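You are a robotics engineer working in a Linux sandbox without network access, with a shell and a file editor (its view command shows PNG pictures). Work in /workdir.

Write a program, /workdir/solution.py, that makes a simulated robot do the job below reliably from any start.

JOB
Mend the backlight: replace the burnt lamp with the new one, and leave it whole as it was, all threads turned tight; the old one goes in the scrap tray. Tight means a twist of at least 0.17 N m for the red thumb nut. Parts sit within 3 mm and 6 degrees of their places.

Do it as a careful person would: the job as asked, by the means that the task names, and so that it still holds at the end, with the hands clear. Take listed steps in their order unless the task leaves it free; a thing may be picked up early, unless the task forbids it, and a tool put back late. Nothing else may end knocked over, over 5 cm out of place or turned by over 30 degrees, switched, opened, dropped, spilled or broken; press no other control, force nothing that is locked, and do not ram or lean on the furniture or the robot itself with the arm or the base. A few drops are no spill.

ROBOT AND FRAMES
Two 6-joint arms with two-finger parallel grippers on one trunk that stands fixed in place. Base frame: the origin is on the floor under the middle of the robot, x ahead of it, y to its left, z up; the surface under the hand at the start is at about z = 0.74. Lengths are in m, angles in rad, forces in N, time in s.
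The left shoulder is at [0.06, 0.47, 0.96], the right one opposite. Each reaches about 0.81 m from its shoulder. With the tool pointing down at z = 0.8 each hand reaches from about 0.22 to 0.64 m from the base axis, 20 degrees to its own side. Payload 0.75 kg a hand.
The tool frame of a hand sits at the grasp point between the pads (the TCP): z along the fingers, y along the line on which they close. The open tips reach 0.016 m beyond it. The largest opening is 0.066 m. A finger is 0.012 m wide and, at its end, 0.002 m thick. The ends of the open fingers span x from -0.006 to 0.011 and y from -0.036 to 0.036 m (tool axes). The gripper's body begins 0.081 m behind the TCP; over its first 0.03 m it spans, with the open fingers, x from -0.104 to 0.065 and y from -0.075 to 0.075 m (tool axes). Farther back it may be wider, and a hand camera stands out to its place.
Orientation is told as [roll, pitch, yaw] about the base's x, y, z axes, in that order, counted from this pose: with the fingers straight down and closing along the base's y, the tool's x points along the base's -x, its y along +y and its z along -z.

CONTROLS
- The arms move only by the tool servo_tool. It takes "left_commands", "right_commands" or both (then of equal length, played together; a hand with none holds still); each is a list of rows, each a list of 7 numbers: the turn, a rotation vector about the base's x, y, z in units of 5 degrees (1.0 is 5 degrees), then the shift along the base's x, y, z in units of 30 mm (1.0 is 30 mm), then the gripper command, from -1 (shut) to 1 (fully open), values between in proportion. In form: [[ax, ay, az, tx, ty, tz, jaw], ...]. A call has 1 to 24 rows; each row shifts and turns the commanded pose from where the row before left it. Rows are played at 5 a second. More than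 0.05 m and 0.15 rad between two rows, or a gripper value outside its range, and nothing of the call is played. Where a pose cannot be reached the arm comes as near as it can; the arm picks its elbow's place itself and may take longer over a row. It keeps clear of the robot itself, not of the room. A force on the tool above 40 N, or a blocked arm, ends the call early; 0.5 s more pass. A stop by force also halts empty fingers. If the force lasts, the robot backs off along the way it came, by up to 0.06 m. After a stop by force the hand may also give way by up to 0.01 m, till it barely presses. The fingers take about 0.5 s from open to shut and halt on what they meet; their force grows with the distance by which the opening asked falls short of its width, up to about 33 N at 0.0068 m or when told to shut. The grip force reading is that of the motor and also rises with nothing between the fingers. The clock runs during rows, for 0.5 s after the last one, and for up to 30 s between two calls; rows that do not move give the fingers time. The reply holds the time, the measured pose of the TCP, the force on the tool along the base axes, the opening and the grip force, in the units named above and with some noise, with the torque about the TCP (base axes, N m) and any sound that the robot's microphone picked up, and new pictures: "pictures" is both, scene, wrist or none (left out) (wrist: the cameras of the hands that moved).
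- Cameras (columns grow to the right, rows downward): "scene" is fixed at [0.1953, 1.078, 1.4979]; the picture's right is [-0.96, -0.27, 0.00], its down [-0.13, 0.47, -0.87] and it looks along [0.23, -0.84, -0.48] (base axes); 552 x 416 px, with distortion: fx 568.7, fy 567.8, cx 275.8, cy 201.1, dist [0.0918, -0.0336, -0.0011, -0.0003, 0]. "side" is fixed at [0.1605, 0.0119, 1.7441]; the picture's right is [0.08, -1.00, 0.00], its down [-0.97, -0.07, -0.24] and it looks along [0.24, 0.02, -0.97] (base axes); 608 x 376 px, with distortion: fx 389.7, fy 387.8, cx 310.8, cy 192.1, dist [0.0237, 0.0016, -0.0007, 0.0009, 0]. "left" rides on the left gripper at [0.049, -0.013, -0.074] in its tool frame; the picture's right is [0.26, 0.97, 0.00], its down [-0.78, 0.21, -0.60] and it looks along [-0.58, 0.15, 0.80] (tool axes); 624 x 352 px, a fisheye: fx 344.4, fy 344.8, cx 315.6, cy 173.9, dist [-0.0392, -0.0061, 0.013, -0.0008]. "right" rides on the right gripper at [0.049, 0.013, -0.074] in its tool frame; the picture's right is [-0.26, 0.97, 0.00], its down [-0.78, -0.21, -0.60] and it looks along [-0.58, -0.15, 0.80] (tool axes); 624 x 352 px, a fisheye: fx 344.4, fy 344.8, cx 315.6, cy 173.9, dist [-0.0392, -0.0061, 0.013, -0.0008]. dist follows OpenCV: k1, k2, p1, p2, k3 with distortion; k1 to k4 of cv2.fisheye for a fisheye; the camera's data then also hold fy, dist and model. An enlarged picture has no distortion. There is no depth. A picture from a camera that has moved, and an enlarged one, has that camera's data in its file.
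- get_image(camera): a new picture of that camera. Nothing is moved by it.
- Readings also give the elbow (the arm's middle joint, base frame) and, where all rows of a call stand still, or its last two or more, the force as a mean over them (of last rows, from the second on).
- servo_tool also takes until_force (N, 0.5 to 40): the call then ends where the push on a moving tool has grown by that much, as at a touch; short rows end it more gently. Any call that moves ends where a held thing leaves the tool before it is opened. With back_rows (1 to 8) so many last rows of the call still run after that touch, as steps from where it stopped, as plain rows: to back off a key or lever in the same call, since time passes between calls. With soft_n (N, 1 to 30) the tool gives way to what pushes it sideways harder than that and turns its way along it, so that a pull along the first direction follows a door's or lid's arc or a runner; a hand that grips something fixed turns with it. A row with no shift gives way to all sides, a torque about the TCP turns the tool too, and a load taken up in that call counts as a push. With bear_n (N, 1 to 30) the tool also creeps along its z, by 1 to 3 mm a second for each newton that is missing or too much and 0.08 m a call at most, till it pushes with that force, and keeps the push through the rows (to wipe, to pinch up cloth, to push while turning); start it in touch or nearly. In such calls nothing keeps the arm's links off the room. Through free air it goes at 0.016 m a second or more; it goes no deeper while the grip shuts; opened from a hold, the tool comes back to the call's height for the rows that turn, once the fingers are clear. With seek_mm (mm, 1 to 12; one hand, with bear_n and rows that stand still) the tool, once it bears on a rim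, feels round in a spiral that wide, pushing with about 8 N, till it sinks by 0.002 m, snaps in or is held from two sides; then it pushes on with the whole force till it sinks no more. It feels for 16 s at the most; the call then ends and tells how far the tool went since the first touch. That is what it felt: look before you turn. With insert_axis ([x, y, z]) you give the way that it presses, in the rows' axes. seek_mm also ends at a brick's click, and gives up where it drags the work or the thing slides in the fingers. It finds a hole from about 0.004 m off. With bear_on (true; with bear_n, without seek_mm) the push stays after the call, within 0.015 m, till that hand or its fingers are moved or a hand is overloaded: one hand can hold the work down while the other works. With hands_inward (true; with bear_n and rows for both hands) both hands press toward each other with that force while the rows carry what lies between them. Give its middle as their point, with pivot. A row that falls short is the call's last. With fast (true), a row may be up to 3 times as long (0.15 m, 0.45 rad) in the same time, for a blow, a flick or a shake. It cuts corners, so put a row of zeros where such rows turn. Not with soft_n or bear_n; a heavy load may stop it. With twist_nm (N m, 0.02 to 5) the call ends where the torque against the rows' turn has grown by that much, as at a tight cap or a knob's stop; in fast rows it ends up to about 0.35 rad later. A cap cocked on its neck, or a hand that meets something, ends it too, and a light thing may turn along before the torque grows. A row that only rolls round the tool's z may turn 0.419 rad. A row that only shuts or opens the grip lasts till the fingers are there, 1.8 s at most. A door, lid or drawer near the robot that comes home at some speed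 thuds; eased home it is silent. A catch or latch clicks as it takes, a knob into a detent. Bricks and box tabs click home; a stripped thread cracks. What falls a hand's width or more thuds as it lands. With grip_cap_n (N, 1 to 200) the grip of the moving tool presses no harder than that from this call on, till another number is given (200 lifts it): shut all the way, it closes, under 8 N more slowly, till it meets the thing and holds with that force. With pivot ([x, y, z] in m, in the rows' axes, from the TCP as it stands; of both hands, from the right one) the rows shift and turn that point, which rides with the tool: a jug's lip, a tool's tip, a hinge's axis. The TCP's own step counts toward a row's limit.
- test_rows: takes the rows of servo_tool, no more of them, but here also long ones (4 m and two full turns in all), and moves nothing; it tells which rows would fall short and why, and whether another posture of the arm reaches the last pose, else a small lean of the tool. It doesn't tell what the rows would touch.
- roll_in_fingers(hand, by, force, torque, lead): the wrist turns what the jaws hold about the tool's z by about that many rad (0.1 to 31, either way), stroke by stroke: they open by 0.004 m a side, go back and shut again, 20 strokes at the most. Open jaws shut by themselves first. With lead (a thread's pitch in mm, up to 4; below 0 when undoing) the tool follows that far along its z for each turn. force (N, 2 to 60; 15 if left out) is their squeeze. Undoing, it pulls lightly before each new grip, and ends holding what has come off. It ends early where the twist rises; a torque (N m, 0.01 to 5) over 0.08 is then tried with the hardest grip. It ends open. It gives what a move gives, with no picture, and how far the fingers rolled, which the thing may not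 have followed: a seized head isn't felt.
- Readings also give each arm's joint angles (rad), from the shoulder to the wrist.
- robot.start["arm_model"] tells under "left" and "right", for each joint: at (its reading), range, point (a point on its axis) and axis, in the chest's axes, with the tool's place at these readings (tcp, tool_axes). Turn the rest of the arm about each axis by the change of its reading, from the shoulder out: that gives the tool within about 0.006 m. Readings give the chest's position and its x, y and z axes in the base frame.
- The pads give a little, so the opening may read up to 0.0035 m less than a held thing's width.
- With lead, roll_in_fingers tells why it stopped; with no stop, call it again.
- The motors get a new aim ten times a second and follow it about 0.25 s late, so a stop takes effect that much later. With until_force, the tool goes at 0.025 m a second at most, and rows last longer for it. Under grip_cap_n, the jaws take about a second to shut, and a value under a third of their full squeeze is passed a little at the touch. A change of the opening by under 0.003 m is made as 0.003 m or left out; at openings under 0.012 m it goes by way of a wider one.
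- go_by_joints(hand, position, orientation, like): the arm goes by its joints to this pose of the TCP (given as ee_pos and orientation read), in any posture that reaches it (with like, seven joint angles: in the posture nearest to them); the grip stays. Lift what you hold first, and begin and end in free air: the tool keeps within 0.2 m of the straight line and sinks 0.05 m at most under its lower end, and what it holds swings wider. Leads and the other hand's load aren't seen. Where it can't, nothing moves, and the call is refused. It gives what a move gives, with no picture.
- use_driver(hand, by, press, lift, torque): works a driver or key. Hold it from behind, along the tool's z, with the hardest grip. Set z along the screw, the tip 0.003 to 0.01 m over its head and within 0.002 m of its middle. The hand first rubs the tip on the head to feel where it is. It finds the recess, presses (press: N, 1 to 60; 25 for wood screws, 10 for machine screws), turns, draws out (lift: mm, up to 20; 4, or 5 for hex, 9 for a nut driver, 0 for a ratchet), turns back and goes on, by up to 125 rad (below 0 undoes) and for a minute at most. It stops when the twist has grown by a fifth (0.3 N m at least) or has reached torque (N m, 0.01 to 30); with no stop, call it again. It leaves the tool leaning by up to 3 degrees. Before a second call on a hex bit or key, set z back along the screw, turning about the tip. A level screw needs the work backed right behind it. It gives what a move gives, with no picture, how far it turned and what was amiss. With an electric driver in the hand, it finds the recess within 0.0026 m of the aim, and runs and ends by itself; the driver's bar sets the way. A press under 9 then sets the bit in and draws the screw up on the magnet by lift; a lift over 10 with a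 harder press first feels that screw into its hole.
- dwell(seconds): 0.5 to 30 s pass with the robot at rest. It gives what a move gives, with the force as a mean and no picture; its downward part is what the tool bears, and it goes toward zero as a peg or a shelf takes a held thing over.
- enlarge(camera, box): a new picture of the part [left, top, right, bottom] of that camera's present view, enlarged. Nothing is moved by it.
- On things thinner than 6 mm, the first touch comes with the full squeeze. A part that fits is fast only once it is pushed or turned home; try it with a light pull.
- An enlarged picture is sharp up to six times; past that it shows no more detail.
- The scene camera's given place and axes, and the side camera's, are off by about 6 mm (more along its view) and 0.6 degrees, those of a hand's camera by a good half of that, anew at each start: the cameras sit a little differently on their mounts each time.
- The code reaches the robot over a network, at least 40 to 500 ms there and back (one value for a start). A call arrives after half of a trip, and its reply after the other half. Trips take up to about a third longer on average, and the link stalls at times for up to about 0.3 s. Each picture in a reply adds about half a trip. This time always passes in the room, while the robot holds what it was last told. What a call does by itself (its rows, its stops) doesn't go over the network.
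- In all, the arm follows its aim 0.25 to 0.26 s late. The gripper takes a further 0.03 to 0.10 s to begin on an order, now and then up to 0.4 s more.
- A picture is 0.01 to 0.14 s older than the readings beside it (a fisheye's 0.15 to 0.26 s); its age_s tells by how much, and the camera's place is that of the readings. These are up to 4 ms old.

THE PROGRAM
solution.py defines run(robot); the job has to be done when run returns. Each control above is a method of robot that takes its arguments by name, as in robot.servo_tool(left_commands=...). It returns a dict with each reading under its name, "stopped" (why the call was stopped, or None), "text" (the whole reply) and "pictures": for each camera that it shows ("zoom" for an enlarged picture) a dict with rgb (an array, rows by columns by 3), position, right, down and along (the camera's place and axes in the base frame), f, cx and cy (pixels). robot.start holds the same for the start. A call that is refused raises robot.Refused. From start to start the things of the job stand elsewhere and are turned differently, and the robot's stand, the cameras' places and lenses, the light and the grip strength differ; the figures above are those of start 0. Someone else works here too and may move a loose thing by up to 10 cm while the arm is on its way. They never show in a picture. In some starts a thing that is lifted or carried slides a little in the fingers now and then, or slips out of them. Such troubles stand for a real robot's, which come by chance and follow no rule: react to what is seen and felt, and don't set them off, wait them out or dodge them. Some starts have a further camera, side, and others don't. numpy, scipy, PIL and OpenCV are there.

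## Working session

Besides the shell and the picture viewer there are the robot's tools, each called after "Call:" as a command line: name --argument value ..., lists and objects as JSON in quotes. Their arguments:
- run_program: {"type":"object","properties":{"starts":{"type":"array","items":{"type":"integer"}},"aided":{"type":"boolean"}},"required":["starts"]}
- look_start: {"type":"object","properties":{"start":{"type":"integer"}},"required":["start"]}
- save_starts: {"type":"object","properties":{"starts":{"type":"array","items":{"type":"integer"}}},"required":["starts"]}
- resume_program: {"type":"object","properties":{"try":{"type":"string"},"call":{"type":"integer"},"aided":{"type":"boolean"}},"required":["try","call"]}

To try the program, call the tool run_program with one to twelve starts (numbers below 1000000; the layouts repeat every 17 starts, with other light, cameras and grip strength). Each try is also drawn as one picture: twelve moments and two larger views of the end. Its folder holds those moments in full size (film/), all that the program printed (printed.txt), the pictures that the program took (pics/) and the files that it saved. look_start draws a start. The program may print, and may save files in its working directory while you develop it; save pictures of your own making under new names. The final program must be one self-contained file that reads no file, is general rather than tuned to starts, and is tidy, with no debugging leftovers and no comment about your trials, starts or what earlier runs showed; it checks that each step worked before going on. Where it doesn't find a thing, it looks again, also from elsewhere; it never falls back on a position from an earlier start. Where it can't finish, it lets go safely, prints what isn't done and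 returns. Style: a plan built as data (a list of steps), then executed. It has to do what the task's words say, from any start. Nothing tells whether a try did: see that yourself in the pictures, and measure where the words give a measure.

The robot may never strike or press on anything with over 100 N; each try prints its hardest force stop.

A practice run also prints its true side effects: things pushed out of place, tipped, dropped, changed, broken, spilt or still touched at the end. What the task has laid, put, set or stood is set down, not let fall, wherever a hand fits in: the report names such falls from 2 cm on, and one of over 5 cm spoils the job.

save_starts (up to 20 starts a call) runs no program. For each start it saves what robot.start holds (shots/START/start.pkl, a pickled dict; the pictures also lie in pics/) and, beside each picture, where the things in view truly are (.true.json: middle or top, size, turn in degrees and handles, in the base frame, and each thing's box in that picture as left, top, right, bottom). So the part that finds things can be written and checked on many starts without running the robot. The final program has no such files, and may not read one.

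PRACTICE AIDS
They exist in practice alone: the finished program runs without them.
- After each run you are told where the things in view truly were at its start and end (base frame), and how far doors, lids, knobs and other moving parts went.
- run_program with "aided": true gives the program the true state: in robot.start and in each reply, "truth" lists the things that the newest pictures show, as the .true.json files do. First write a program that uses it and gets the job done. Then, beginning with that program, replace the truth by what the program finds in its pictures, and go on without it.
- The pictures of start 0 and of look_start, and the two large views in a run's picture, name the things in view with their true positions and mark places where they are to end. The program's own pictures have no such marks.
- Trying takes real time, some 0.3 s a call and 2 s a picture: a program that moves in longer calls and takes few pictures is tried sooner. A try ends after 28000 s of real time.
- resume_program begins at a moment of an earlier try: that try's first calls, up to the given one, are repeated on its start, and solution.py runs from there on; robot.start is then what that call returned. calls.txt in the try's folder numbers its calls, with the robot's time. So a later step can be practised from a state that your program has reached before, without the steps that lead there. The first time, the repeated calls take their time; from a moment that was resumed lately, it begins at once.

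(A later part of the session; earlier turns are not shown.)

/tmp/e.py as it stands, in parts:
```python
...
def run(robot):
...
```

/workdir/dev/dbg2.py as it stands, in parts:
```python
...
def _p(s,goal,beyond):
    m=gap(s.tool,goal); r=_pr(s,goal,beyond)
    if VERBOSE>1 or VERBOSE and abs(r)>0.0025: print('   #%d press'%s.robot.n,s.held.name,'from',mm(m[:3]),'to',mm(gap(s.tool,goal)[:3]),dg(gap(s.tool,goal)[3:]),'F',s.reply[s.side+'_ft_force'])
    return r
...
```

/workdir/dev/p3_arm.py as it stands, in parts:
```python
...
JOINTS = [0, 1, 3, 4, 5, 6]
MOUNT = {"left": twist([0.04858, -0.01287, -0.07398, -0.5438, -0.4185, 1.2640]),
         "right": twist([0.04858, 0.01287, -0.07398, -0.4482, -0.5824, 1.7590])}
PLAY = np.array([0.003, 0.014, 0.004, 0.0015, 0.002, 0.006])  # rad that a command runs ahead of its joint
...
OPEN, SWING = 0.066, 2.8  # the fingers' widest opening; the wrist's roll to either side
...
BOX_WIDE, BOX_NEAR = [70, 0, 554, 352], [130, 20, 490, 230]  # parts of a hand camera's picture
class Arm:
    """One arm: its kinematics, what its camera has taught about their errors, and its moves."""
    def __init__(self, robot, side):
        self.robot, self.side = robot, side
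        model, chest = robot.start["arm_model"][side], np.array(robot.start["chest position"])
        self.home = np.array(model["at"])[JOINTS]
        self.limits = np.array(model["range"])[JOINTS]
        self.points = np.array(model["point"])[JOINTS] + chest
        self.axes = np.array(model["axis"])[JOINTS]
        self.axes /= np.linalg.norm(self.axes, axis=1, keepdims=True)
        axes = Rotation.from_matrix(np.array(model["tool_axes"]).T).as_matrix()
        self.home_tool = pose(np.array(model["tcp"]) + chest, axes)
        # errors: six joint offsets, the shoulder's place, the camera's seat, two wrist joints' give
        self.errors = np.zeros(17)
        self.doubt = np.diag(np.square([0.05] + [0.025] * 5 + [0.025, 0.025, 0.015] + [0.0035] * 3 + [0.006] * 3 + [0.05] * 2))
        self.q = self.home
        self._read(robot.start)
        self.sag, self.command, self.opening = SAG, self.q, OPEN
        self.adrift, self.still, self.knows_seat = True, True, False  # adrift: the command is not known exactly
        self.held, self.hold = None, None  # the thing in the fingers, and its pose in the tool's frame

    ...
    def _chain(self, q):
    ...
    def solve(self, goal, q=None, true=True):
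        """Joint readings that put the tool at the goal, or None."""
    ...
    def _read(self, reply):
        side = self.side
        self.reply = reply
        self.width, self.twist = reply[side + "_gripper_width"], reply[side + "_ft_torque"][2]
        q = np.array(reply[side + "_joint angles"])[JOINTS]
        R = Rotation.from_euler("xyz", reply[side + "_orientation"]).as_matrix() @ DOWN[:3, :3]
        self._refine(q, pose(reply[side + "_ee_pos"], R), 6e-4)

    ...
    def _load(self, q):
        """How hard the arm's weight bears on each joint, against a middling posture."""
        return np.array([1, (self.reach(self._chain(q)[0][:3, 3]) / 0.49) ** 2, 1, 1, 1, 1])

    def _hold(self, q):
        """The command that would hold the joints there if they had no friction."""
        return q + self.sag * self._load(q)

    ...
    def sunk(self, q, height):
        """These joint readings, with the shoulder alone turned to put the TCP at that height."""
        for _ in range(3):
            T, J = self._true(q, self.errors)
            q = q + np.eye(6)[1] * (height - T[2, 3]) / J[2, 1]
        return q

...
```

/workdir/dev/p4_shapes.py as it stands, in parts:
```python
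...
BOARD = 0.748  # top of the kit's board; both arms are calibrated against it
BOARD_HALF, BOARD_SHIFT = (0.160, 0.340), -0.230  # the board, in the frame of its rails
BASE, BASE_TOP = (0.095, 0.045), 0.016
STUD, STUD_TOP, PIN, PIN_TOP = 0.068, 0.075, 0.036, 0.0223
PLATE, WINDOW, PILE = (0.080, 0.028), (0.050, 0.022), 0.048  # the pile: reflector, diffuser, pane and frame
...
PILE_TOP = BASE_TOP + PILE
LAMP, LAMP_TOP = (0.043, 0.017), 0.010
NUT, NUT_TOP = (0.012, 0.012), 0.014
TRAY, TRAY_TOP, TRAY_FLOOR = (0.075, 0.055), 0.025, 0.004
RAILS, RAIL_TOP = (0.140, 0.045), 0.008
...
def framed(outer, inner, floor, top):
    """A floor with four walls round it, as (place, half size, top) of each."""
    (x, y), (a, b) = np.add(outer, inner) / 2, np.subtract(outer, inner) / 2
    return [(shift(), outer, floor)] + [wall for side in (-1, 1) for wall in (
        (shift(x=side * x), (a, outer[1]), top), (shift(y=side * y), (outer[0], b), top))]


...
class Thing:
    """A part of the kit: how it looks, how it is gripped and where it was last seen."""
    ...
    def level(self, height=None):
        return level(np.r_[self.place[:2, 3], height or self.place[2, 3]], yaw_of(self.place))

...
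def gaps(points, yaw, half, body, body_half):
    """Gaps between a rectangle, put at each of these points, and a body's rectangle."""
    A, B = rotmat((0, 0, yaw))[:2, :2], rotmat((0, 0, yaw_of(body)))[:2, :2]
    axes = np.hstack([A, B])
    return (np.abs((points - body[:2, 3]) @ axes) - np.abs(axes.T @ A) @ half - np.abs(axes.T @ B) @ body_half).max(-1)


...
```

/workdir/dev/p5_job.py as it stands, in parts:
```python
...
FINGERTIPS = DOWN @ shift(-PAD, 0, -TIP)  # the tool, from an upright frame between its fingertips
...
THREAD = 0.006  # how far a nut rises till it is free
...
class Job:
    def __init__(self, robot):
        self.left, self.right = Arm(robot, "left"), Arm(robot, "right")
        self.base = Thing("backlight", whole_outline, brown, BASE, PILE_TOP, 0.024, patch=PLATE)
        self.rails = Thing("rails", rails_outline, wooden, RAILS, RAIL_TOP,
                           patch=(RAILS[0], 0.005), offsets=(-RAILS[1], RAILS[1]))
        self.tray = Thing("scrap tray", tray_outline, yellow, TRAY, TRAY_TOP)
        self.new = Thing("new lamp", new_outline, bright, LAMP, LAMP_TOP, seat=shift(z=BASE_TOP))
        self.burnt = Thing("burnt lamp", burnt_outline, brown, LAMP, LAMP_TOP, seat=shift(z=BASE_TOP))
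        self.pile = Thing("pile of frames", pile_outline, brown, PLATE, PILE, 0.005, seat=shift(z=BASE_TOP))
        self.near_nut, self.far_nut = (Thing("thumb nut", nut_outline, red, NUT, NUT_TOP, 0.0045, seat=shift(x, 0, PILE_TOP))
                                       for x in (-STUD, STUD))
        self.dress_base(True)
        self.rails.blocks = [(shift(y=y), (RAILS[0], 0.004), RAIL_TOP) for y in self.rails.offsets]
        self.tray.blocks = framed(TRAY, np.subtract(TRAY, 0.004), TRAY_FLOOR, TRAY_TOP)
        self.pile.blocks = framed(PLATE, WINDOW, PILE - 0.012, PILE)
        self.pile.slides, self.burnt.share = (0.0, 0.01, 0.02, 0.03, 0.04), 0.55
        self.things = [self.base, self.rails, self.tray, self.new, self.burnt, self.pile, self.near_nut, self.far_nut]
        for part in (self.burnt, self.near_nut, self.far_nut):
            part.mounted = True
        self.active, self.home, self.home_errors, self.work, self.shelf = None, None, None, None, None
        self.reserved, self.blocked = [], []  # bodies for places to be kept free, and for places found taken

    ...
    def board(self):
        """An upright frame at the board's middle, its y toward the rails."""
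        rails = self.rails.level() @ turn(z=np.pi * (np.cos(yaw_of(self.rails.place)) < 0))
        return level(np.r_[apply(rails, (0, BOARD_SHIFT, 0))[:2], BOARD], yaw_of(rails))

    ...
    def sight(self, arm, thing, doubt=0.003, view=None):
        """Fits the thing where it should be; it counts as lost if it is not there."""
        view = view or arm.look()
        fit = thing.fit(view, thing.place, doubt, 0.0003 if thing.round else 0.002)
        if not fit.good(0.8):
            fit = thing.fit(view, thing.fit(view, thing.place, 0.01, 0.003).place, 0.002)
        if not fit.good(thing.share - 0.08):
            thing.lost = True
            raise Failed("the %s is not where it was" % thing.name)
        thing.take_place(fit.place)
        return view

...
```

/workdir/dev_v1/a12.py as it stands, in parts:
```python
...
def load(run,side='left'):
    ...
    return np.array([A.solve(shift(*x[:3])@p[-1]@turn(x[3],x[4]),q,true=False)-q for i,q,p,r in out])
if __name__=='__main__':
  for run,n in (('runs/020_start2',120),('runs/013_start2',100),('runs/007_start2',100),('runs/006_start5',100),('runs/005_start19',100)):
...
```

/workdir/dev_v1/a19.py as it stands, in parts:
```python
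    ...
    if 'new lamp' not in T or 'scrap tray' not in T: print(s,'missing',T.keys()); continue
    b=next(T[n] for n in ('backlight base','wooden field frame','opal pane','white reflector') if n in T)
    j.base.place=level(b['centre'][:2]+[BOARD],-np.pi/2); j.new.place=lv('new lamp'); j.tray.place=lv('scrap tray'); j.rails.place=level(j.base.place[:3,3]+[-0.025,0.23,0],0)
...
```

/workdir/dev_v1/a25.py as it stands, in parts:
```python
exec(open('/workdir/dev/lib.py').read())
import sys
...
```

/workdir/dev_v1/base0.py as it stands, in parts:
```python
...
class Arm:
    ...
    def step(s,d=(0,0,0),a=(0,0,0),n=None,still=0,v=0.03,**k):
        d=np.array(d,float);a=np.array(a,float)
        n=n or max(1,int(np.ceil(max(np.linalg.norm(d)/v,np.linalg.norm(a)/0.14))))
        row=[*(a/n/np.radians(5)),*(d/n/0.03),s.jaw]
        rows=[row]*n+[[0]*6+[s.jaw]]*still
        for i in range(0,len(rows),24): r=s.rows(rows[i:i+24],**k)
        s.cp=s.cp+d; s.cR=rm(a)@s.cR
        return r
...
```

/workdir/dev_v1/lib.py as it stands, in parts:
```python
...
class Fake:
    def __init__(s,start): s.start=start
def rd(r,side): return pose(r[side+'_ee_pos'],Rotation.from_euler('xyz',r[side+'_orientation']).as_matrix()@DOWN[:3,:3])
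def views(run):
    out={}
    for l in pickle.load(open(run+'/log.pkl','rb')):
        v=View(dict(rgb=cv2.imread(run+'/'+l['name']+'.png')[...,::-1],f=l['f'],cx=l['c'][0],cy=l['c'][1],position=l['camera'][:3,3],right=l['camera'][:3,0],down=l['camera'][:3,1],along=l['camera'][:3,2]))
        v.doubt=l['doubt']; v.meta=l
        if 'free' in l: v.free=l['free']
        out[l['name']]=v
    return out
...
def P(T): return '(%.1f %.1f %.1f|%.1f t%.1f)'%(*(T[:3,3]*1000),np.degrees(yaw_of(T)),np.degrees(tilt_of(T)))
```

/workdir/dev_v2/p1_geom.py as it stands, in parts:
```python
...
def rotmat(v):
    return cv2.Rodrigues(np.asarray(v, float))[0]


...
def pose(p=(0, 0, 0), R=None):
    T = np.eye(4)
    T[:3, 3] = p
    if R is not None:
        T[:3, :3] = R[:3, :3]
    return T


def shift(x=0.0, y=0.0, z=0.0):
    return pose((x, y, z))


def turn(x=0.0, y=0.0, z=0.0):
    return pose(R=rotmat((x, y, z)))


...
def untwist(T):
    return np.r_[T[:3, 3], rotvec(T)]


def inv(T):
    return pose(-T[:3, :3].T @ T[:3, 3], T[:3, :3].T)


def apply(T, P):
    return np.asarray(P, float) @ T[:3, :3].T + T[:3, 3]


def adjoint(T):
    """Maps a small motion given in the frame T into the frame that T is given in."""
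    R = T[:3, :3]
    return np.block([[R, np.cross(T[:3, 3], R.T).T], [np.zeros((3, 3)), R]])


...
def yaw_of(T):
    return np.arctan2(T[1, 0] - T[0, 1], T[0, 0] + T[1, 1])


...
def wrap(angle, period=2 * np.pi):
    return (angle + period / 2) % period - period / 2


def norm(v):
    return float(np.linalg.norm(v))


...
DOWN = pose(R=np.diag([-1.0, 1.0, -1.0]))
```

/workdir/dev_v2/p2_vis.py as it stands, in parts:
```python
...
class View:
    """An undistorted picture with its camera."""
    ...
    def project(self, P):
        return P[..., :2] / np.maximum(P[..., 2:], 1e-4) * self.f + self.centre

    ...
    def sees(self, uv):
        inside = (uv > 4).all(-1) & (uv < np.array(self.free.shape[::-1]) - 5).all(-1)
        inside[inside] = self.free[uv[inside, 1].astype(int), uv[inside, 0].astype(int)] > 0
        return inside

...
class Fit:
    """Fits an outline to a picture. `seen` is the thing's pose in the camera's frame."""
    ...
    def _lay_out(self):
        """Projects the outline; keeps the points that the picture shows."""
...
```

```bash
cd /workdir; cat runs/050_start34/pics/486_zoom.json; echo; python3 -c "
import cv2;print(cv2.imread('runs/050_start34/pics/486_zoom.png').shape,cv2.imread('runs/050_start34/pics/493_zoom.png').shape)"; nproc; cat > dev/mock.py <<'E'
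"""kinematic stand-in with true vision: finds logic and reach faults"""
import sys,json,glob,traceback,os
os.environ['OMP_NUM_THREADS']=os.environ['OPENBLAS_NUM_THREADS']='1'
exec(open('/workdir/dev/lib.py').read())
cv2.setNumThreads(1)
ZOOM={tuple(BOX_WIDE):(308.3,319.2,308.2),tuple(BOX_NEAR):json.load(open('/workdir/runs/050_start34/pics/486_zoom.json'))}
z=ZOOM[tuple(BOX_NEAR)]; ZOOM[tuple(BOX_NEAR)]=(z['f'],z['cx'],z['cy'])
HALF=dict(base=BASE,new=LAMP,burnt=LAMP,pile=PLATE,n0=NUT,n1=NUT,tray=TRAY,rails=RAILS)
TOP=dict(base=BASE_TOP,new=LAMP_TOP,burnt=LAMP_TOP,pile=PILE,n0=NUT_TOP,n1=NUT_TOP)
BLANK=np.zeros((624,624,3),np.uint8)
class Sim:
    class Refused(Exception): pass
    def __init__(s,start,seed,rate):
        s.rng=np.random.default_rng(seed); s.rate=rate; st=pickle.load(open('/workdir/shots/%d/start.pkl'%start,'rb')); s.start=st
        T={}
        for f in glob.glob('/workdir/shots/%d/pics/*.true.json'%start):
            j=json.load(open(f))
            for t in (j if isinstance(j,list) else j['things']):
                if 'centre' in t: T[t['name']]=level(np.r_[t['centre'][:2],BOARD],np.radians(t.get('yaw',0)))
        s.board=T['repair kit board']@turn(z=np.pi/2); B=T['backlight base']; s.home=B
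        s.T=dict(base=B,tray=T['scrap tray'],new=T['new lamp'],rails=s.board@shift(y=0.23),burnt=B@shift(z=BASE_TOP),pile=B@shift(z=BASE_TOP),n0=B@shift(-STUD,0,PILE_TOP),n1=B@shift(STUD,0,PILE_TOP))
        s.on={'burnt','pile','n0','n1'}; s.h={'n0':0.,'n1':0.}; s.A={}; s.log=[]; s.n=0; s.step=''; s.hits={}
        for side in ('left','right'):
            a=Arm(Fake(st),side); a.c=a._hold(a.q); a.T=a._chain(a.c)[0]; a.g=None; a.w=OPEN; a.tz=0; s.A[side]=a
    def blocks(s,name):
        T=s.T[name]
        if name=='base': b=[(shift(),BASE,BASE_TOP),(shift(-STUD),(.003,.003),STUD_TOP),(shift(STUD),(.003,.003),STUD_TOP)]
        elif name=='tray': b=framed(TRAY,np.subtract(TRAY,.004),TRAY_FLOOR,TRAY_TOP)
        elif name=='rails': b=[(shift(y=y),(RAILS[0],.004),RAIL_TOP) for y in (-.045,.045)]
        elif name=='pile': b=framed(PLATE,WINDOW,PILE-.012,PILE)
        elif name[0]=='n' and name!='new': b=[(shift(),(.0095,.0095),NUT_TOP)]
        else: b=[(shift(),HALF[name],TOP[name])]
        return [(T@o,h,T[2,3]+t) for o,h,t in b]
    def rest(s,name):
        T=s.T[name]; L=level(T[:3,3],yaw_of(T)); B=s.T['base']; m=(inv(B)@L)
        if name in('n0','n1'):
            for x in (-STUD,STUD):
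                if norm(m[:2,3]-[x,0])<0.002 and 'pile' in s.on: s.T[name]=level(apply(B,(x,0,PILE_TOP+THREAD)),yaw_of(T)); s.on.add(name); s.h[name]=THREAD; return
        elif norm(m[:2,3])<0.003 and abs(wrap(yaw_of(m),np.pi))<0.05 and (name=='pile' or 'pile' not in s.on):
            s.T[name]=B@shift(z=BASE_TOP)@turn(z=np.pi*(m[0,0]<0)); s.on.add(name); return
        for push in np.arange(0,0.08,0.002):
          for d in s.rng.permutation(8):
            p=L[:2,3]+push*np.array([np.cos(d*np.pi/4),np.sin(d*np.pi/4)]); under=[(t,gaps(p[None],0,(0,0),b,h)[0]<-0.004) for k in s.T if k!=name for b,h,t in s.blocks(k) if gaps(p[None],yaw_of(L),HALF[name],b,h)[0]<0 and s.T[k][2,3]<L[2,3]+0.004]
            top=max(under+[(BOARD,True)]); 
            if top[1] or sum(abs(t-top[0])<1e-4 for t,_ in under)>1: s.T[name]=level(np.r_[p,top[0]],yaw_of(L)); return
    def reply(s,stopped=None):
        r=dict(stopped=stopped)
        for side,a in s.A.items():
            T=a._chain(a.q)[0]
            r.update({side+'_gripper_width':a.w,side+'_ft_torque':[0,0,a.tz],side+'_ft_force':[0,0,0],side+'_joint angles':np.insert(a.q,2,0).tolist(),side+'_ee_pos':T[:3,3].tolist(),side+'_orientation':Rotation.from_matrix((T@DOWN)[:3,:3]).as_euler('xyz').tolist()})
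        return r
    def note(s,*a): s.log.append('#%d %s: %s'%(s.n,s.step,' '.join(map(str,a))))
    def collide(s,a,T):
        if T[2,3]>BOARD+0.2: return
        H=np.array([[-1.5,0,16],[9,2,16],[9,9,0],[-8,6,0],[14,30,-18],[-10,20,-18],[14,42,-30],[-20,27,-40],[20,27,-40]])*1e-3+[0,a.w/2,0]
        Q=np.vstack([H,H*[1,-1,1],[(x,y,-0.081) for x in (-.104,-.05,0,.065) for y in (-.075,0,.075)]]); Q=apply(T,Q); own=np.zeros((0,3))
        if a.g and a.g!='base' and a.g not in s.on: own=apply(s.T[a.g],[(x*HALF[a.g][0],y*HALF[a.g][1],0.007) for x in (-.7,0,.7) for y in (-.7,.7)])
        if a.g=='base': own=apply(s.T['base'],[(x*BASE[0],y*BASE[1],0.004) for x in np.linspace(-1,1,9) for y in np.linspace(-1,1,5)])
        for k in s.T:
            if k==a.g or a.g=='base' and k in s.on: continue
            for b,h,t in s.blocks(k):
                for tag,X in (('hand',Q),('load',own)):
                    if len(X):
                        m=apply(inv(b),X); d=np.minimum((h-np.abs(m[:,:2])).min(1),np.minimum(t-X[:,2],X[:,2]-b[2,3]+0.003)).max()
                        if d>0.002 and (s.step,k,tag) not in s.hits: s.hits[s.step,k,tag]=1; s.note('HIT',a.side,tag,k,'%.1f'%(d*1000),'w%.0f'%(a.w*1000))
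    def settle(s,a):
        want=a.c-(a._hold(a.q)-a.q); P_=PLAY*a._load(a.q); old=a._chain(a.q)[0]; a.q=np.clip(a.q,want-P_,want+P_); T=a._chain(a.q)[0]; a.tz=0
        if a.g:
            N=T@a.grip; g=a.g
            if g=='base':
                N=level(np.r_[N[:2,3],BOARD],yaw_of(N)); D=N@inv(s.T['base'])
                for k in s.on|{'base'}: s.T[k]=D@s.T[k]
            elif g in s.h and g in s.on and not (s.h[g]>=THREAD and N[2,3]>s.T[g][2,3]+0.003):
                d=wrap(yaw_of(T@DOWN)-yaw_of(old@DOWN)); s.h[g]=min(s.h[g]+d/2/np.pi*0.001,THREAD); a.tz=max(-s.h[g],0)*2*np.pi/0.001*0.4
                s.T[g]=level(np.r_[s.T[g][:2,3],BOARD+PILE_TOP+s.h[g]],0)
            else:
                s.on.discard(g); s.T[g]=N; keep=dict(s.T); on=set(s.on); h=dict(s.h)
                if N[2,3]<BOARD+0.085:
                    s.rest(g); R=s.T[g]; s.T,s.on,s.h=keep,on,h
                    if norm((R-N)[:2,3])<0.0035 and R[2,3]>N[2,3]: a.q=a.sunk(a.q,T[2,3]+R[2,3]-N[2,3]); T=a._chain(a.q)[0]; s.T[g]=T@a.grip
        s.collide(a,T); return norm((T-old)[:3,3]),T
    def servo_tool(s,**k):
        s.n+=1; (key,rows),=k.items(); a=s.A[key[:-9]]
        for r in rows:
            if norm(r[3:6])*0.03>0.05 or norm(r[:3])*np.radians(5)>0.42: raise s.Refused('row')
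            if any(r[:6]):
                a.T=pose(a.T[:3,3]+0.03*np.array(r[3:6]),rotmat(np.radians(5)*np.array(r[:3]))@a.T[:3,:3]); c=a.solve(a.T,a.c,False)
                if c is None or (c<a.limits[:,0]).any() or (c>a.limits[:,1]).any(): s.note('SHORT',a.side,c)
                else: a.c=c
                moved,T=s.settle(a)
                if moved>0.008 and a.g in('new','burnt','n0','n1') and a.g not in s.on and s.T[a.g][2,3]>BOARD+0.03 and s.rng.random()<0.02*s.rate:
                    g=a.g; a.g=None; a.w=0.0; s.T[g]=s.T[g]@turn(z=s.rng.normal(0,.2)); s.rest(g); s.note('slip',g,P(s.T[g])); a.c=a._hold(a.q); a.T=a._chain(a.c)[0]; return s.reply('left the tool')
                if moved>0.02 and not a.g and s.rng.random()<0.004*s.rate: s.meddle(T)
            o=(r[6]+1)/2*OPEN
            if a.g and o>a.w+0.0015:
                g=a.g; a.g=None
                if g!='base' and g not in s.on:
                    z=s.T[g][2,3]; s.rest(g)
                    if z-s.T[g][2,3]>0.008: s.note('FELL',g,round((z-s.T[g][2,3])*1000))
            if not a.g:
                T=a._chain(a.q)[0]
                for g in ('n0','n1','pile','new','burnt'):
                    if g in('new','burnt') and g in s.on and 'pile' in s.on: continue
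                    m=inv(s.T[g])@T@inv(FINGERTIPS); w=2*HALF[g][1]
                    if o<w-0.002<a.w and abs(m[0,3])<HALF[g][0] and abs(m[1,3])<0.008 and -0.004<m[2,3]<TOP[g]-0.001 and (g in s.h or abs(wrap(yaw_of(m),np.pi))<0.3):
                        if g=='pile' and s.on&{'n0','n1'}: g='base'
                        a.g,a.w,a.grip=g,w-0.001,inv(T)@s.T[g]; break
                else: a.w=o
        return s.reply()
    def meddle(s,T):
        L=[g for g in ('new','burnt','n0','n1') if g not in s.on and s.T[g][2,3]<BOARD+0.001 and all(a.g!=g for a in s.A.values()) and norm((T-s.T[g])[:3,3])>0.11]
        if not L: return
        g=L[s.rng.integers(len(L))]
        for _ in range(30):
            d=s.rng.uniform(0,2*np.pi); p=s.T[g][:2,3]+s.rng.uniform(.03,.1)*np.array([np.cos(d),np.sin(d)]); y=yaw_of(s.T[g])+s.rng.normal(0,.4); N=level(np.r_[p,BOARD],y)
            if (np.abs((inv(s.board)@N)[:2,3])<np.subtract(BOARD_HALF,0.02)).all() and all(gaps(p[None],y,HALF[g],b,h)[0]>0.01 for k in s.T if k!=g for b,h,t in s.blocks(k)):
                s.T[g]=N; s.note('moved',g,P(N)); return
    def go_by_joints(s,hand,position,orientation,like):
        s.n+=1; a=s.A[hand]; a.c=np.array(like)[JOINTS]; a.T=a._chain(a.c)[0]; s.settle(a); return s.reply()
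    def enlarge(s,camera,box):
        s.n+=1; a=s.A[camera]; C=a._chain(a.q)[0]@MOUNT[camera]; f,cx,cy=ZOOM[tuple(box)]; s.cam=C
        return dict(pictures=dict(zoom=dict(rgb=BLANK,f=f,cx=cx,cy=cy,position=C[:3,3],right=C[:3,0],down=C[:3,1],along=C[:3,2])))
def _vi(s,p):
    s.f,s.centre=p['f'],np.array([p['cx'],p['cy']]); s.camera=s.true=pose(p['position'],np.column_stack([p[k] for k in ('right','down','along')])); s.free=np.ones((624,624),np.uint8); s.world=dict(W.T); s.on=set(W.on)
View.__init__=_vi; View.cue=lambda s,n: None
KIND=dict(whole_outline=['base'],base_edges=['base'],pile_outline=['pile'],new_outline=['new'],burnt_outline=['burnt'],nut_outline=['n0','n1'],tray_outline=['tray'],rails_outline=['rails'])
def cands(view,outline):
    return [view.world[k] for k in KIND[outline.__name__] if not (k in('new','burnt') and k in view.on and 'pile' in view.on) and not (outline is whole_outline and 'pile' not in view.on)]
def _fit(s,view,outline,guess,doubt,rough=0.):
    s.view,s.outline,s.guess,s.doubt,s.seen,s.left,s.share,s.count,s.cues=view,outline,guess,doubt,guess,doubt,0.,0,{}
    back=adjoint(inv(guess)); sig=np.sqrt(np.diag(back@doubt@back.T))
    for T in cands(view,outline):
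        S=inv(view.true)@T; y=yaw_of(inv(S)@guess); S=S@turn(z=y if outline is nut_outline else np.pi*(abs(y)>np.pi/2)); m=untwist(inv(guess)@S)
        if norm(m[:2])<3*sig[0]+0.004 and abs(m[2])<3*sig[2]+0.005 and abs(m[5])<0.15:
            s.seen=S
            if s._lay_out(): s.share,s.count,s.left=1.,len(s.P),doubt*0.01
            else: s.seen=guess
Fit.__init__=_fit
def _gs(s,view,floor):
    return [level(np.r_[(view.camera@inv(view.true)@T)[:2,3],floor],yaw_of(T)) for T in cands(view,s.outline) if abs(T[2,3]-floor)<0.025 and view.sees(view.project(apply(inv(view.true)@T,[(x*s.patch[0]*.8,y*s.patch[1]*.8,s.top) for x in(-1,1) for y in(-1,1)]))).all()]
Thing.guesses=_gs
Arm.learn_seat=lambda s: setattr(s,'knows_seat',True)
_at=Job.attempt
def _a(s,what,step,names):
    W.step=step.__name__
    def st(*a):
        try: step(*a)
        except Exception as e: raise
    return _at(s,what,step,names)
Job.attempt=_a
def print(*a):
    e=sys.exc_info()
    W.note('>',*a,*([[(f.name) for f in traceback.extract_tb(e[2])][2:]] if e[2] and not any(k in a[0] for k in('not where','left the tool')) else []))
def one(seed,rate):
    global W
    W=Sim(seed%17,seed,rate); run(W); T=W.T
    ok=W.on=={'new','pile','n0','n1'} and max(W.h.values())<0 and (np.abs((inv(T['tray'])@T['burnt'])[:2,3])<0.01).all() and norm((T['base']-W.home)[:2,3])<0.004 and 'mended' in W.log[-1]
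    return seed,ok,W.n,W.log
if __name__=='__main__':
    import multiprocessing,builtins,functools
    a,b,rate=int(sys.argv[1]),int(sys.argv[2]),float(sys.argv[3])
    with multiprocessing.Pool(int(os.environ.get('J',2))) as p:
        for seed,ok,n,log in p.imap(functools.partial(one,rate=rate),range(a,b)):
            builtins.print('==',seed,'OK' if ok else 'BAD',n,flush=True)
            for l in log:
                if 'mended' not in l: builtins.print('   ',l[:260],flush=True)
E
time timeout 500 python3 dev/mock.py 0 2 0
```

```text
{"position": [0.4223, 0.4174, 0.9047], "right": [0.9429, 0.333, 0.0037], "down": [0.2562, -0.7324, 0.6308], "along": [0.2129, -0.5939, -0.7759], "f": 486.3, "cx": 324.2, "cy": 401.1, "age_s": 0.232}
(624, 624, 3) (624, 624, 3)
2
== 0 BAD 677
    #475 put_on_nut: > put the near thumb nut on its stud: the thumb nut is not to be seen on its stud ['nut_height']
    #515 put_on_nut: > put the near thumb nut on its stud: the thumb nut is not to be seen on its stud ['nut_height']
    #555 put_on_nut: > put the near thumb nut on its stud: the thumb nut is not to be seen on its stud ['nut_height']
    #595 put_on_nut: > put the near thumb nut on its stud: the thumb nut is not to be seen on its stud ['nut_height']
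    #635 put_on_nut: > put the near thumb nut on its stud: the thumb nut is not to be seen on its stud ['nut_height']
    #675 put_on_nut: > put the near thumb nut on its stud: the thumb nut is not to be seen on its stud ['nut_height']
    #677 let_go: > Not done: put the near thumb nut on its stud; screw it down tight; put the far thumb nut on its stud; screw it down tight; slide the backlight back to its place; clear the hands
== 1 BAD 664
    #462 put_on_nut: > put the near thumb nut on its stud: the thumb nut is not to be seen on its stud ['nut_height']
    #502 put_on_nut: > put the near thumb nut on its stud: the thumb nut is not to be seen on its stud ['nut_height']
    #542 put_on_nut: > put the near thumb nut on its stud: the thumb nut is not to be seen on its stud ['nut_height']
    #582 put_on_nut: > put the near thumb nut on its stud: the thumb nut is not to be seen on its stud ['nut_height']
    #622 put_on_nut: > put the near thumb nut on its stud: the thumb nut is not to be seen on its stud ['nut_height']
    #662 put_on_nut: > put the near thumb nut on its stud: the thumb nut is not to be seen on its stud ['nut_height']
    #664 let_go: > Not done: put the near thumb nut on its stud; screw it down tight; put the far thumb nut on its stud; screw it down tight; slide the backlight back to its place; clear the hands
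real	0m11.139s
user	0m21.575s
sys	0m0.070s
```

```bash
cd /workdir; ls; ls dev; wc -l dev/p*.py solution.py; cat dev/e27.py; cat dev/pilex.py; cat dev/drop.py
```

```text
__pycache__
build.sh
dev
dev_v1
dev_v2
mont.py
pics
rep.py
runs
shots
solution.py
start0
summ.py
view
a1.py
a10.py
a11.py
a12.py
a13.py
a14.py
a15.py
a16.py
a17.py
a18.py
a19.py
a2.py
a20.py
a21.py
a22.py
a23.py
a24.py
a25.py
a26.py
a27.py
a28.py
a29.py
a3.py
a4.py
a5.py
a6.py
a7.py
a8.py
a9.py
base0.py
cal.py
dbg.py
dbg2.py
drop.py
e1.py
e10.py
e11.py
e12.py
e13.py
e14.py
e15.py
e16.py
e17.py
e18.py
e19.py
e2.py
e20.py
e21.py
e22.py
e23.py
e24.py
e25.py
e26.py
e27.py
e3.py
e4.py
e5.py
e6.py
e7.py
e8.py
e9.py
fallback_v1.py
final_v2.py
kin0.py
lib.py
mock.py
p1_geom.py
p2_vis.py
p3_arm.old
p3_arm.py
p4_shapes.py
p5_job.py
pilex.py
plot.py
vis0.py
    99 dev/p1_geom.py
   212 dev/p2_vis.py
   386 dev/p3_arm.py
   210 dev/p4_shapes.py
   693 dev/p5_job.py
    30 dev/pilex.py
    11 dev/plot.py
  1812 solution.py
  3453 total

START=pickle.loads(base64.b64decode('gASVdQoAAAAAAAB9lCiMB3N0b3BwZWSUTowBdJRHAAAAAAAAAACMC2xlZnRfZWVfcG9zlF2UKEc/0wo9cKPXCkc/yHyEtdzGP0c/8XA6+36RAGWMEGxlZnRfb3JpZW50YXRpb26UXZQoRz+GhysCDEm6Rz+CbpeNT987R79QYk3S8an8ZYwNbGVmdF9mdF9mb3JjZZRdlChHP9mZmZmZmZpHv9MzMzMzMzNHP9MzMzMzMzNljA5sZWZ0X2Z0X3RvcnF1ZZRdlChHP5R64UeuFHtHP4R64UeuFHtHv4R64UeuFHtljBJsZWZ0X2dyaXBwZXJfd2lkdGiURz+w3tKIznA7jBJsZWZ0X2dyaXBwZXJfZm9yY2WURz+5mZmZmZmajBFsZWZ0X2pvaW50IGFuZ2xlc5RdlChHP+ul41P3ztlHP6LxqfvnbItHAAAAAAAAAABHP/bZFocrAgxHAAAAAAAAAABHP/sOVgQYk3VHP+uVgQYk3S9ljApsZWZ0X2VsYm93lF2UKEc/uylenhsImkc/2qFh5Pdl/kc/9CEtdzGPxWWMDHJpZ2h0X2VlX3Bvc5RdlChHP9ZSvTw2ETRHv6o24uscQy1HP/Af8uSOinJljBFyaWdodF9vcmllbnRhdGlvbpRdlChHv4iTdLxqfvpHP4R64UeuFHtHP3R64UeuFHtljA5yaWdodF9mdF9mb3JjZZRdlChHP8mZmZmZmZpHP9MzMzMzMzNHv7mZmZmZmZpljA9yaWdodF9mdF90b3JxdWWUXZQoR7+EeuFHrhR7Rz+euFHrhR64Rz+EeuFHrhR7ZYwTcmlnaHRfZ3JpcHBlcl93aWR0aJRHP7De0ojOcDuME3JpZ2h0X2dyaXBwZXJfZm9yY2WURz+5mZmZmZmajBJyaWdodF9qb2ludCBhbmdsZXOUXZQoRz/u8an752yLRz/ibpeNT987RwAAAAAAAAAARz/s3S8an753Rz9ok3S8an76Rz/65WBBiTdMRz/uuFHrhR64ZYwLcmlnaHRfZWxib3eUXZQoRz/HKwIMSbpeR7/S5I6Kcd5qRz/y3S8an753ZYwOY2hlc3QgcG9zaXRpb26UXZQoRz8aNuLrHEMtRz8aNuLrHEMtRz/ut4A0bcXWZYwKY2hlc3QgYXhlc5RdlChdlChHP/AAAAAAAABHAAAAAAAAAABHAAAAAAAAAABlXZQoRwAAAAAAAAAARz/wAAAAAAAARwAAAAAAAAAAZV2UKEcAAAAAAAAAAEcAAAAAAAAAAEc/8AAAAAAAAGVljAlhcm1fbW9kZWyUfZQojARsZWZ0lH2UKIwCYXSUXZQoRz/rqyGBWgezRz+jCUHIIW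xhRwAAAAAAAAAARz/21aW5Yoy9Rz8mSEDhcZ+ARz/7D/lyR0U5Rz/rlar3j+72ZYwFcmFuZ2WUXZQoXZQoR8AIb0SRKYiQR0AIb0SRKYiQZV2UKEe//QrQPZqVQkc/84w0waisXGVdlChHAAAAAAAAAABHAAAAAAAAAABlXZQoRz+h37k4m1IAR0AI2oBJZntfZV2UKEfACG9EkSmIkEdACG9EkSmIkGVdlChHv/1SVGCqZMNHQAGXxvvSc9ZlXZQoR8AIb0SRKYiQR0AIb0SRKYiQZWWMBXBvaW50lF2UKF2UKEc/rrhR64UeuEc/3hR64UeuFEe/qJN0vGp++mVdlChHP664UeuFHrhHP94UeuFHrhRHAAAAAAAAAABlXZQoRz+uuFHrhR64Rz/eFHrhR64URwAAAAAAAAAAZV2UKEc/uxxDLKV6eEc/2qMFUyYXwkc/0wvg3tKIzmVdlChHP84RNATqSoxHP9D0HyEtdzJHP9RnOB19v0hlXZQoRz/TKwIMSbpeRz/IOvt+kP+XRz/VFOO801qGZV2UKEc/0xqfvnbItEc/yF8G9pRGdEc/zML4N7SiNGVljARheGlzlF2UKF2UKEcAAAAAAAAAAEcAAAAAAAAAAEe/8AAAAAAAAGVdlChHP+hYeT3Zf2NHP+TEm6XjU/hHAAAAAAAAAABlXZQoRwAAAAAAAAAARwAAAAAAAAAARwAAAAAAAAAAZV2UKEc/6Fh5Pdl/Y0c/5MSbpeNT+EcAAAAAAAAAAGVdlChHv+SmTC+De0pHP+g1P3ztkWhHv7sv7FbVz6tlXZQoRz/oWHk92X9jRz/kxJul41P4R78aNuLrHEMtZV2UKEc/gwvg3tKIzke/henhsImgJ0c/7/8uSOinHmVljAZzbGlkZXOUXZQoiYmJiYmJiWWMA3RjcJRdlChHP9MNhE0BOpNHP8h/y5I6KcdHP8CaAnUlRgtljAl0b29sX2F4ZXOUXZQoXZQoR7/wAAAAAAAARz9b2lEZzgdfRz+BaHKwIMScZV2UKEc/XX2/SH/Lkkc/7/8uSOinHkc/henhsImgJ2VdlChHv4FocrAgxJxHP4Xp4bCJoCdHv+//Lkjopx5lZXWMBXJpZ2h0lH2UKGgqXZQoRz/u6cy31BdERz/iZyMkyDZlRwAAAAAAAAAARz/s2jwhGH58Rz9rMotthuwYRz/65ckdFOO9Rz/utlqagElmZWgsXZQoXZQoR8AIb0SRKYiQR0AIb0SRKYiQZV2UKEe//QrQPZqVQkc/84w0waisXGVdlChHAAAAAAAAAABHAAAAAAAAAABlXZQoRz+h37k4m1IAR0AI2oBJZntfZV2UKEfACG9EkSmIkEdACG9EkSmIkGVdlChHv/1SVGCqZMNHQAGXxvvSc9ZlXZQoR8AIb0SRKYiQR0AIb0SRKYiQZWVoNV2UKF2UKEc/rrhR64UeuEe/3hR64UeuFEe/qKCQLeANG2VdlChHP664UeuFHrhHv94UeuFHrhRHAAAAAAAAAABlXZQoRz+uuFHrhR64R7/eFHrhR64URwAAAAAAAAAAZV2UKEc/xzGPxQSBb0e/0tq59Vmz0Ec/zBIFvAGjbmVdlChHP9LXcxj8UEhHv8C+De0ojOdHP856D5CWu5llXZQoRz/Wdsi0OVgQR7+pCWu5jH4oRz/PrhR64UeuZV2UKEc/1mMfigkC3ke/qaa1Cw8nu0c/wkdFOO8012VlaD5dlChdlChHAAAAAAAAAABHAAAAAAAAAABHP/AAAAAAAABlXZQoR7/qUr08NhE0Rz/iMfigkC3gRwAAAAAAAAAAZV2UKEcAAAAAAAAAAEcAAAAAAAAAAEcAAAAAAAAAAGVdlChHv+pSvTw2ETRHP+Ix+KCQLeBHAAAAAAAAAABlXZQoRz/iHKwIMSbpRz/qNT987ZFoRz+4EGJN0vGqZV2UKEe/6lRgqmTC+Ec/4i+De0ojOkc/awiaAnUlRmVdlChHv4hfBvaURnRHv4eNT987ZFpHv+//Lkjopx5lZWhHXZQoiYmJiYmJiWVoSV2UKEc/1lEZzgdfcEe/qjbi6xxDLUc/qHk92X9it2VoS12UKF2UKEe/7/8uSOinHke/d8G9pRGc4Ec/hvAGjbi6x2VdlChHv3gqmTC+De1HP+//Lkjopx5Hv4dY4hllK9RlXZQoR7+Gu5jH4oJBR7+HjU/fO2RaR7/v/y5I6KceZWV1dXUu'))
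def run(robot):
    robot=Spy(robot,444); now=robot.start; robot.start=dict(START); job=Job(robot); arm=job.left
    try:
        arm._read(now); job.right._read(now); arm.opening=0.0; arm.command=arm._hold(arm.q); job.active=arm
        arm.held,arm.hold=job.pile,inv(shift(z=0.005)@FINGERTIPS); job.dress_base(False)
        job.burnt.mounted=job.near_nut.mounted=job.far_nut.mounted=False; job.new.mounted=True
        arm.wake(arm.q); job.check_hold(arm,0.7); layers(job,'wedged')
        c=np.array(tru(robot,'field frame')[0]); arm.errors[6:9]=c-apply(arm.tool@arm.hold,(0,0,0.042))
        yaw=yaw_of(arm.tool@arm.hold); job.pile.place=job.shelf=level(np.r_[c[:2],0.756],yaw)
        job.base.place=level((0.439,0.17,BOARD),yaw); job.rails.place=level((0.44,0.37,BOARD),yaw+np.pi/2)
        job.recover(); layers(job,'put back')
        job.study(arm,job.base,STUDIES,0.01); job.find(job.pile)
        do(job,Job.refit_pile); layers(job,'refit')
    finally: dump(); robot.dump()

def layers(job,tag):
    job.left.look(BOX_WIDE); out=[]
    for n in ('reflector','diffuser','opal','field frame'):
        t=tru(job.left.robot,n); out.append('%s %s %s'%(mm(t[0]),t[1],t[2]))
    say(tag,'#%d'%job.left.robot.n,' | '.join(out))
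def do(job,step,*a,tries=4):
    robot=job.left.robot; print('== #%d'%robot.n,step.__name__)
    for k in range(tries):
        try:
            if k: job.recover()
            step(job,*a); return True
        except Exception as e:
            print('  !! #%d'%robot.n,repr(e)[:300],'at',[(f.name,f.lineno) for f in traceback.extract_tb(sys.exc_info()[2])][1:])
            say('!!','#%d'%robot.n,str(e)[:110])
            if FITS: draw(FITS[-1],'fail_%d'%robot.n)
    say('GAVE UP'); return False
HIGH=[]
_grip=Job.grip
def _g(s,arm,thing,grip):
    if thing is s.pile and HIGH:
        h=HIGH.pop(); _grip(s,arm,thing,shift(z=h)@grip); arm.hold=shift(z=-h)@arm.hold
    else: _grip(s,arm,thing,grip)
Job.grip=_g
def shear(job,h,dx,yaw=0):
    """moves the layers above h along the pile"""
    arm,pile=job.left,job.pile
    grip=shift(z=h)@job.choose_grip(arm,pile,pile.place); _grip(job,arm,pile,grip)
    T=arm.tool; arm.glide(shift(z=0.006)@T,0.03); goal=pose(pile.place[:3,0]*dx)@T
    arm.glide(shift(z=0.006)@goal,0.03); arm.settle(shift(z=0.006)@goal,0.0006); arm.press(goal,0.003); job.release(arm); job.sight(arm,pile)

def tru(robot,name,near=None):
    for c in robot.calls[::-1]:
        T=[t for t in c[2].get('truth',[]) if name in t['name'] and 'centre' in t]
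        if T:
            t=min(T,key=lambda t: 0 if near is None else norm(np.array(t['centre'][:2])-near[:2]))
            return (t['centre'],t.get('yaw'),t.get('tilt'))
def drop(job,thing,place,height,tag):
    """carry the thing over the place, let it fall, and recover"""
    arm=job.left; robot=arm.robot; n=robot.n
    for k in range(3):
        try:
            if k: job.recover()
            job.bring(thing,place,arm); break
        except (Failed,robot.Refused) as e:
            say('   pick failed #%d'%robot.n,str(e)[:80]); draw(FITS[-1],'fail_%d'%robot.n)
    else: return False
    job.carry(arm,place,height); arm.jaws(arm.width+0.012); arm.jaws(0.0); n1=robot.n
    try: job.recover()
    except Failed as e: say(tag,'NOT FOUND #%d-%d'%(n1,robot.n),tru(robot,thing.name[-9:],place[:3,3])); return False
    c=thing.place@shift(z=thing.top/2)
    say(tag,'#%d %d-%d'%(n,n1,robot.n),'found',P(c),thing.askew,'true',tru(robot,thing.name[-9:],c[:3,3]))
    return True
```

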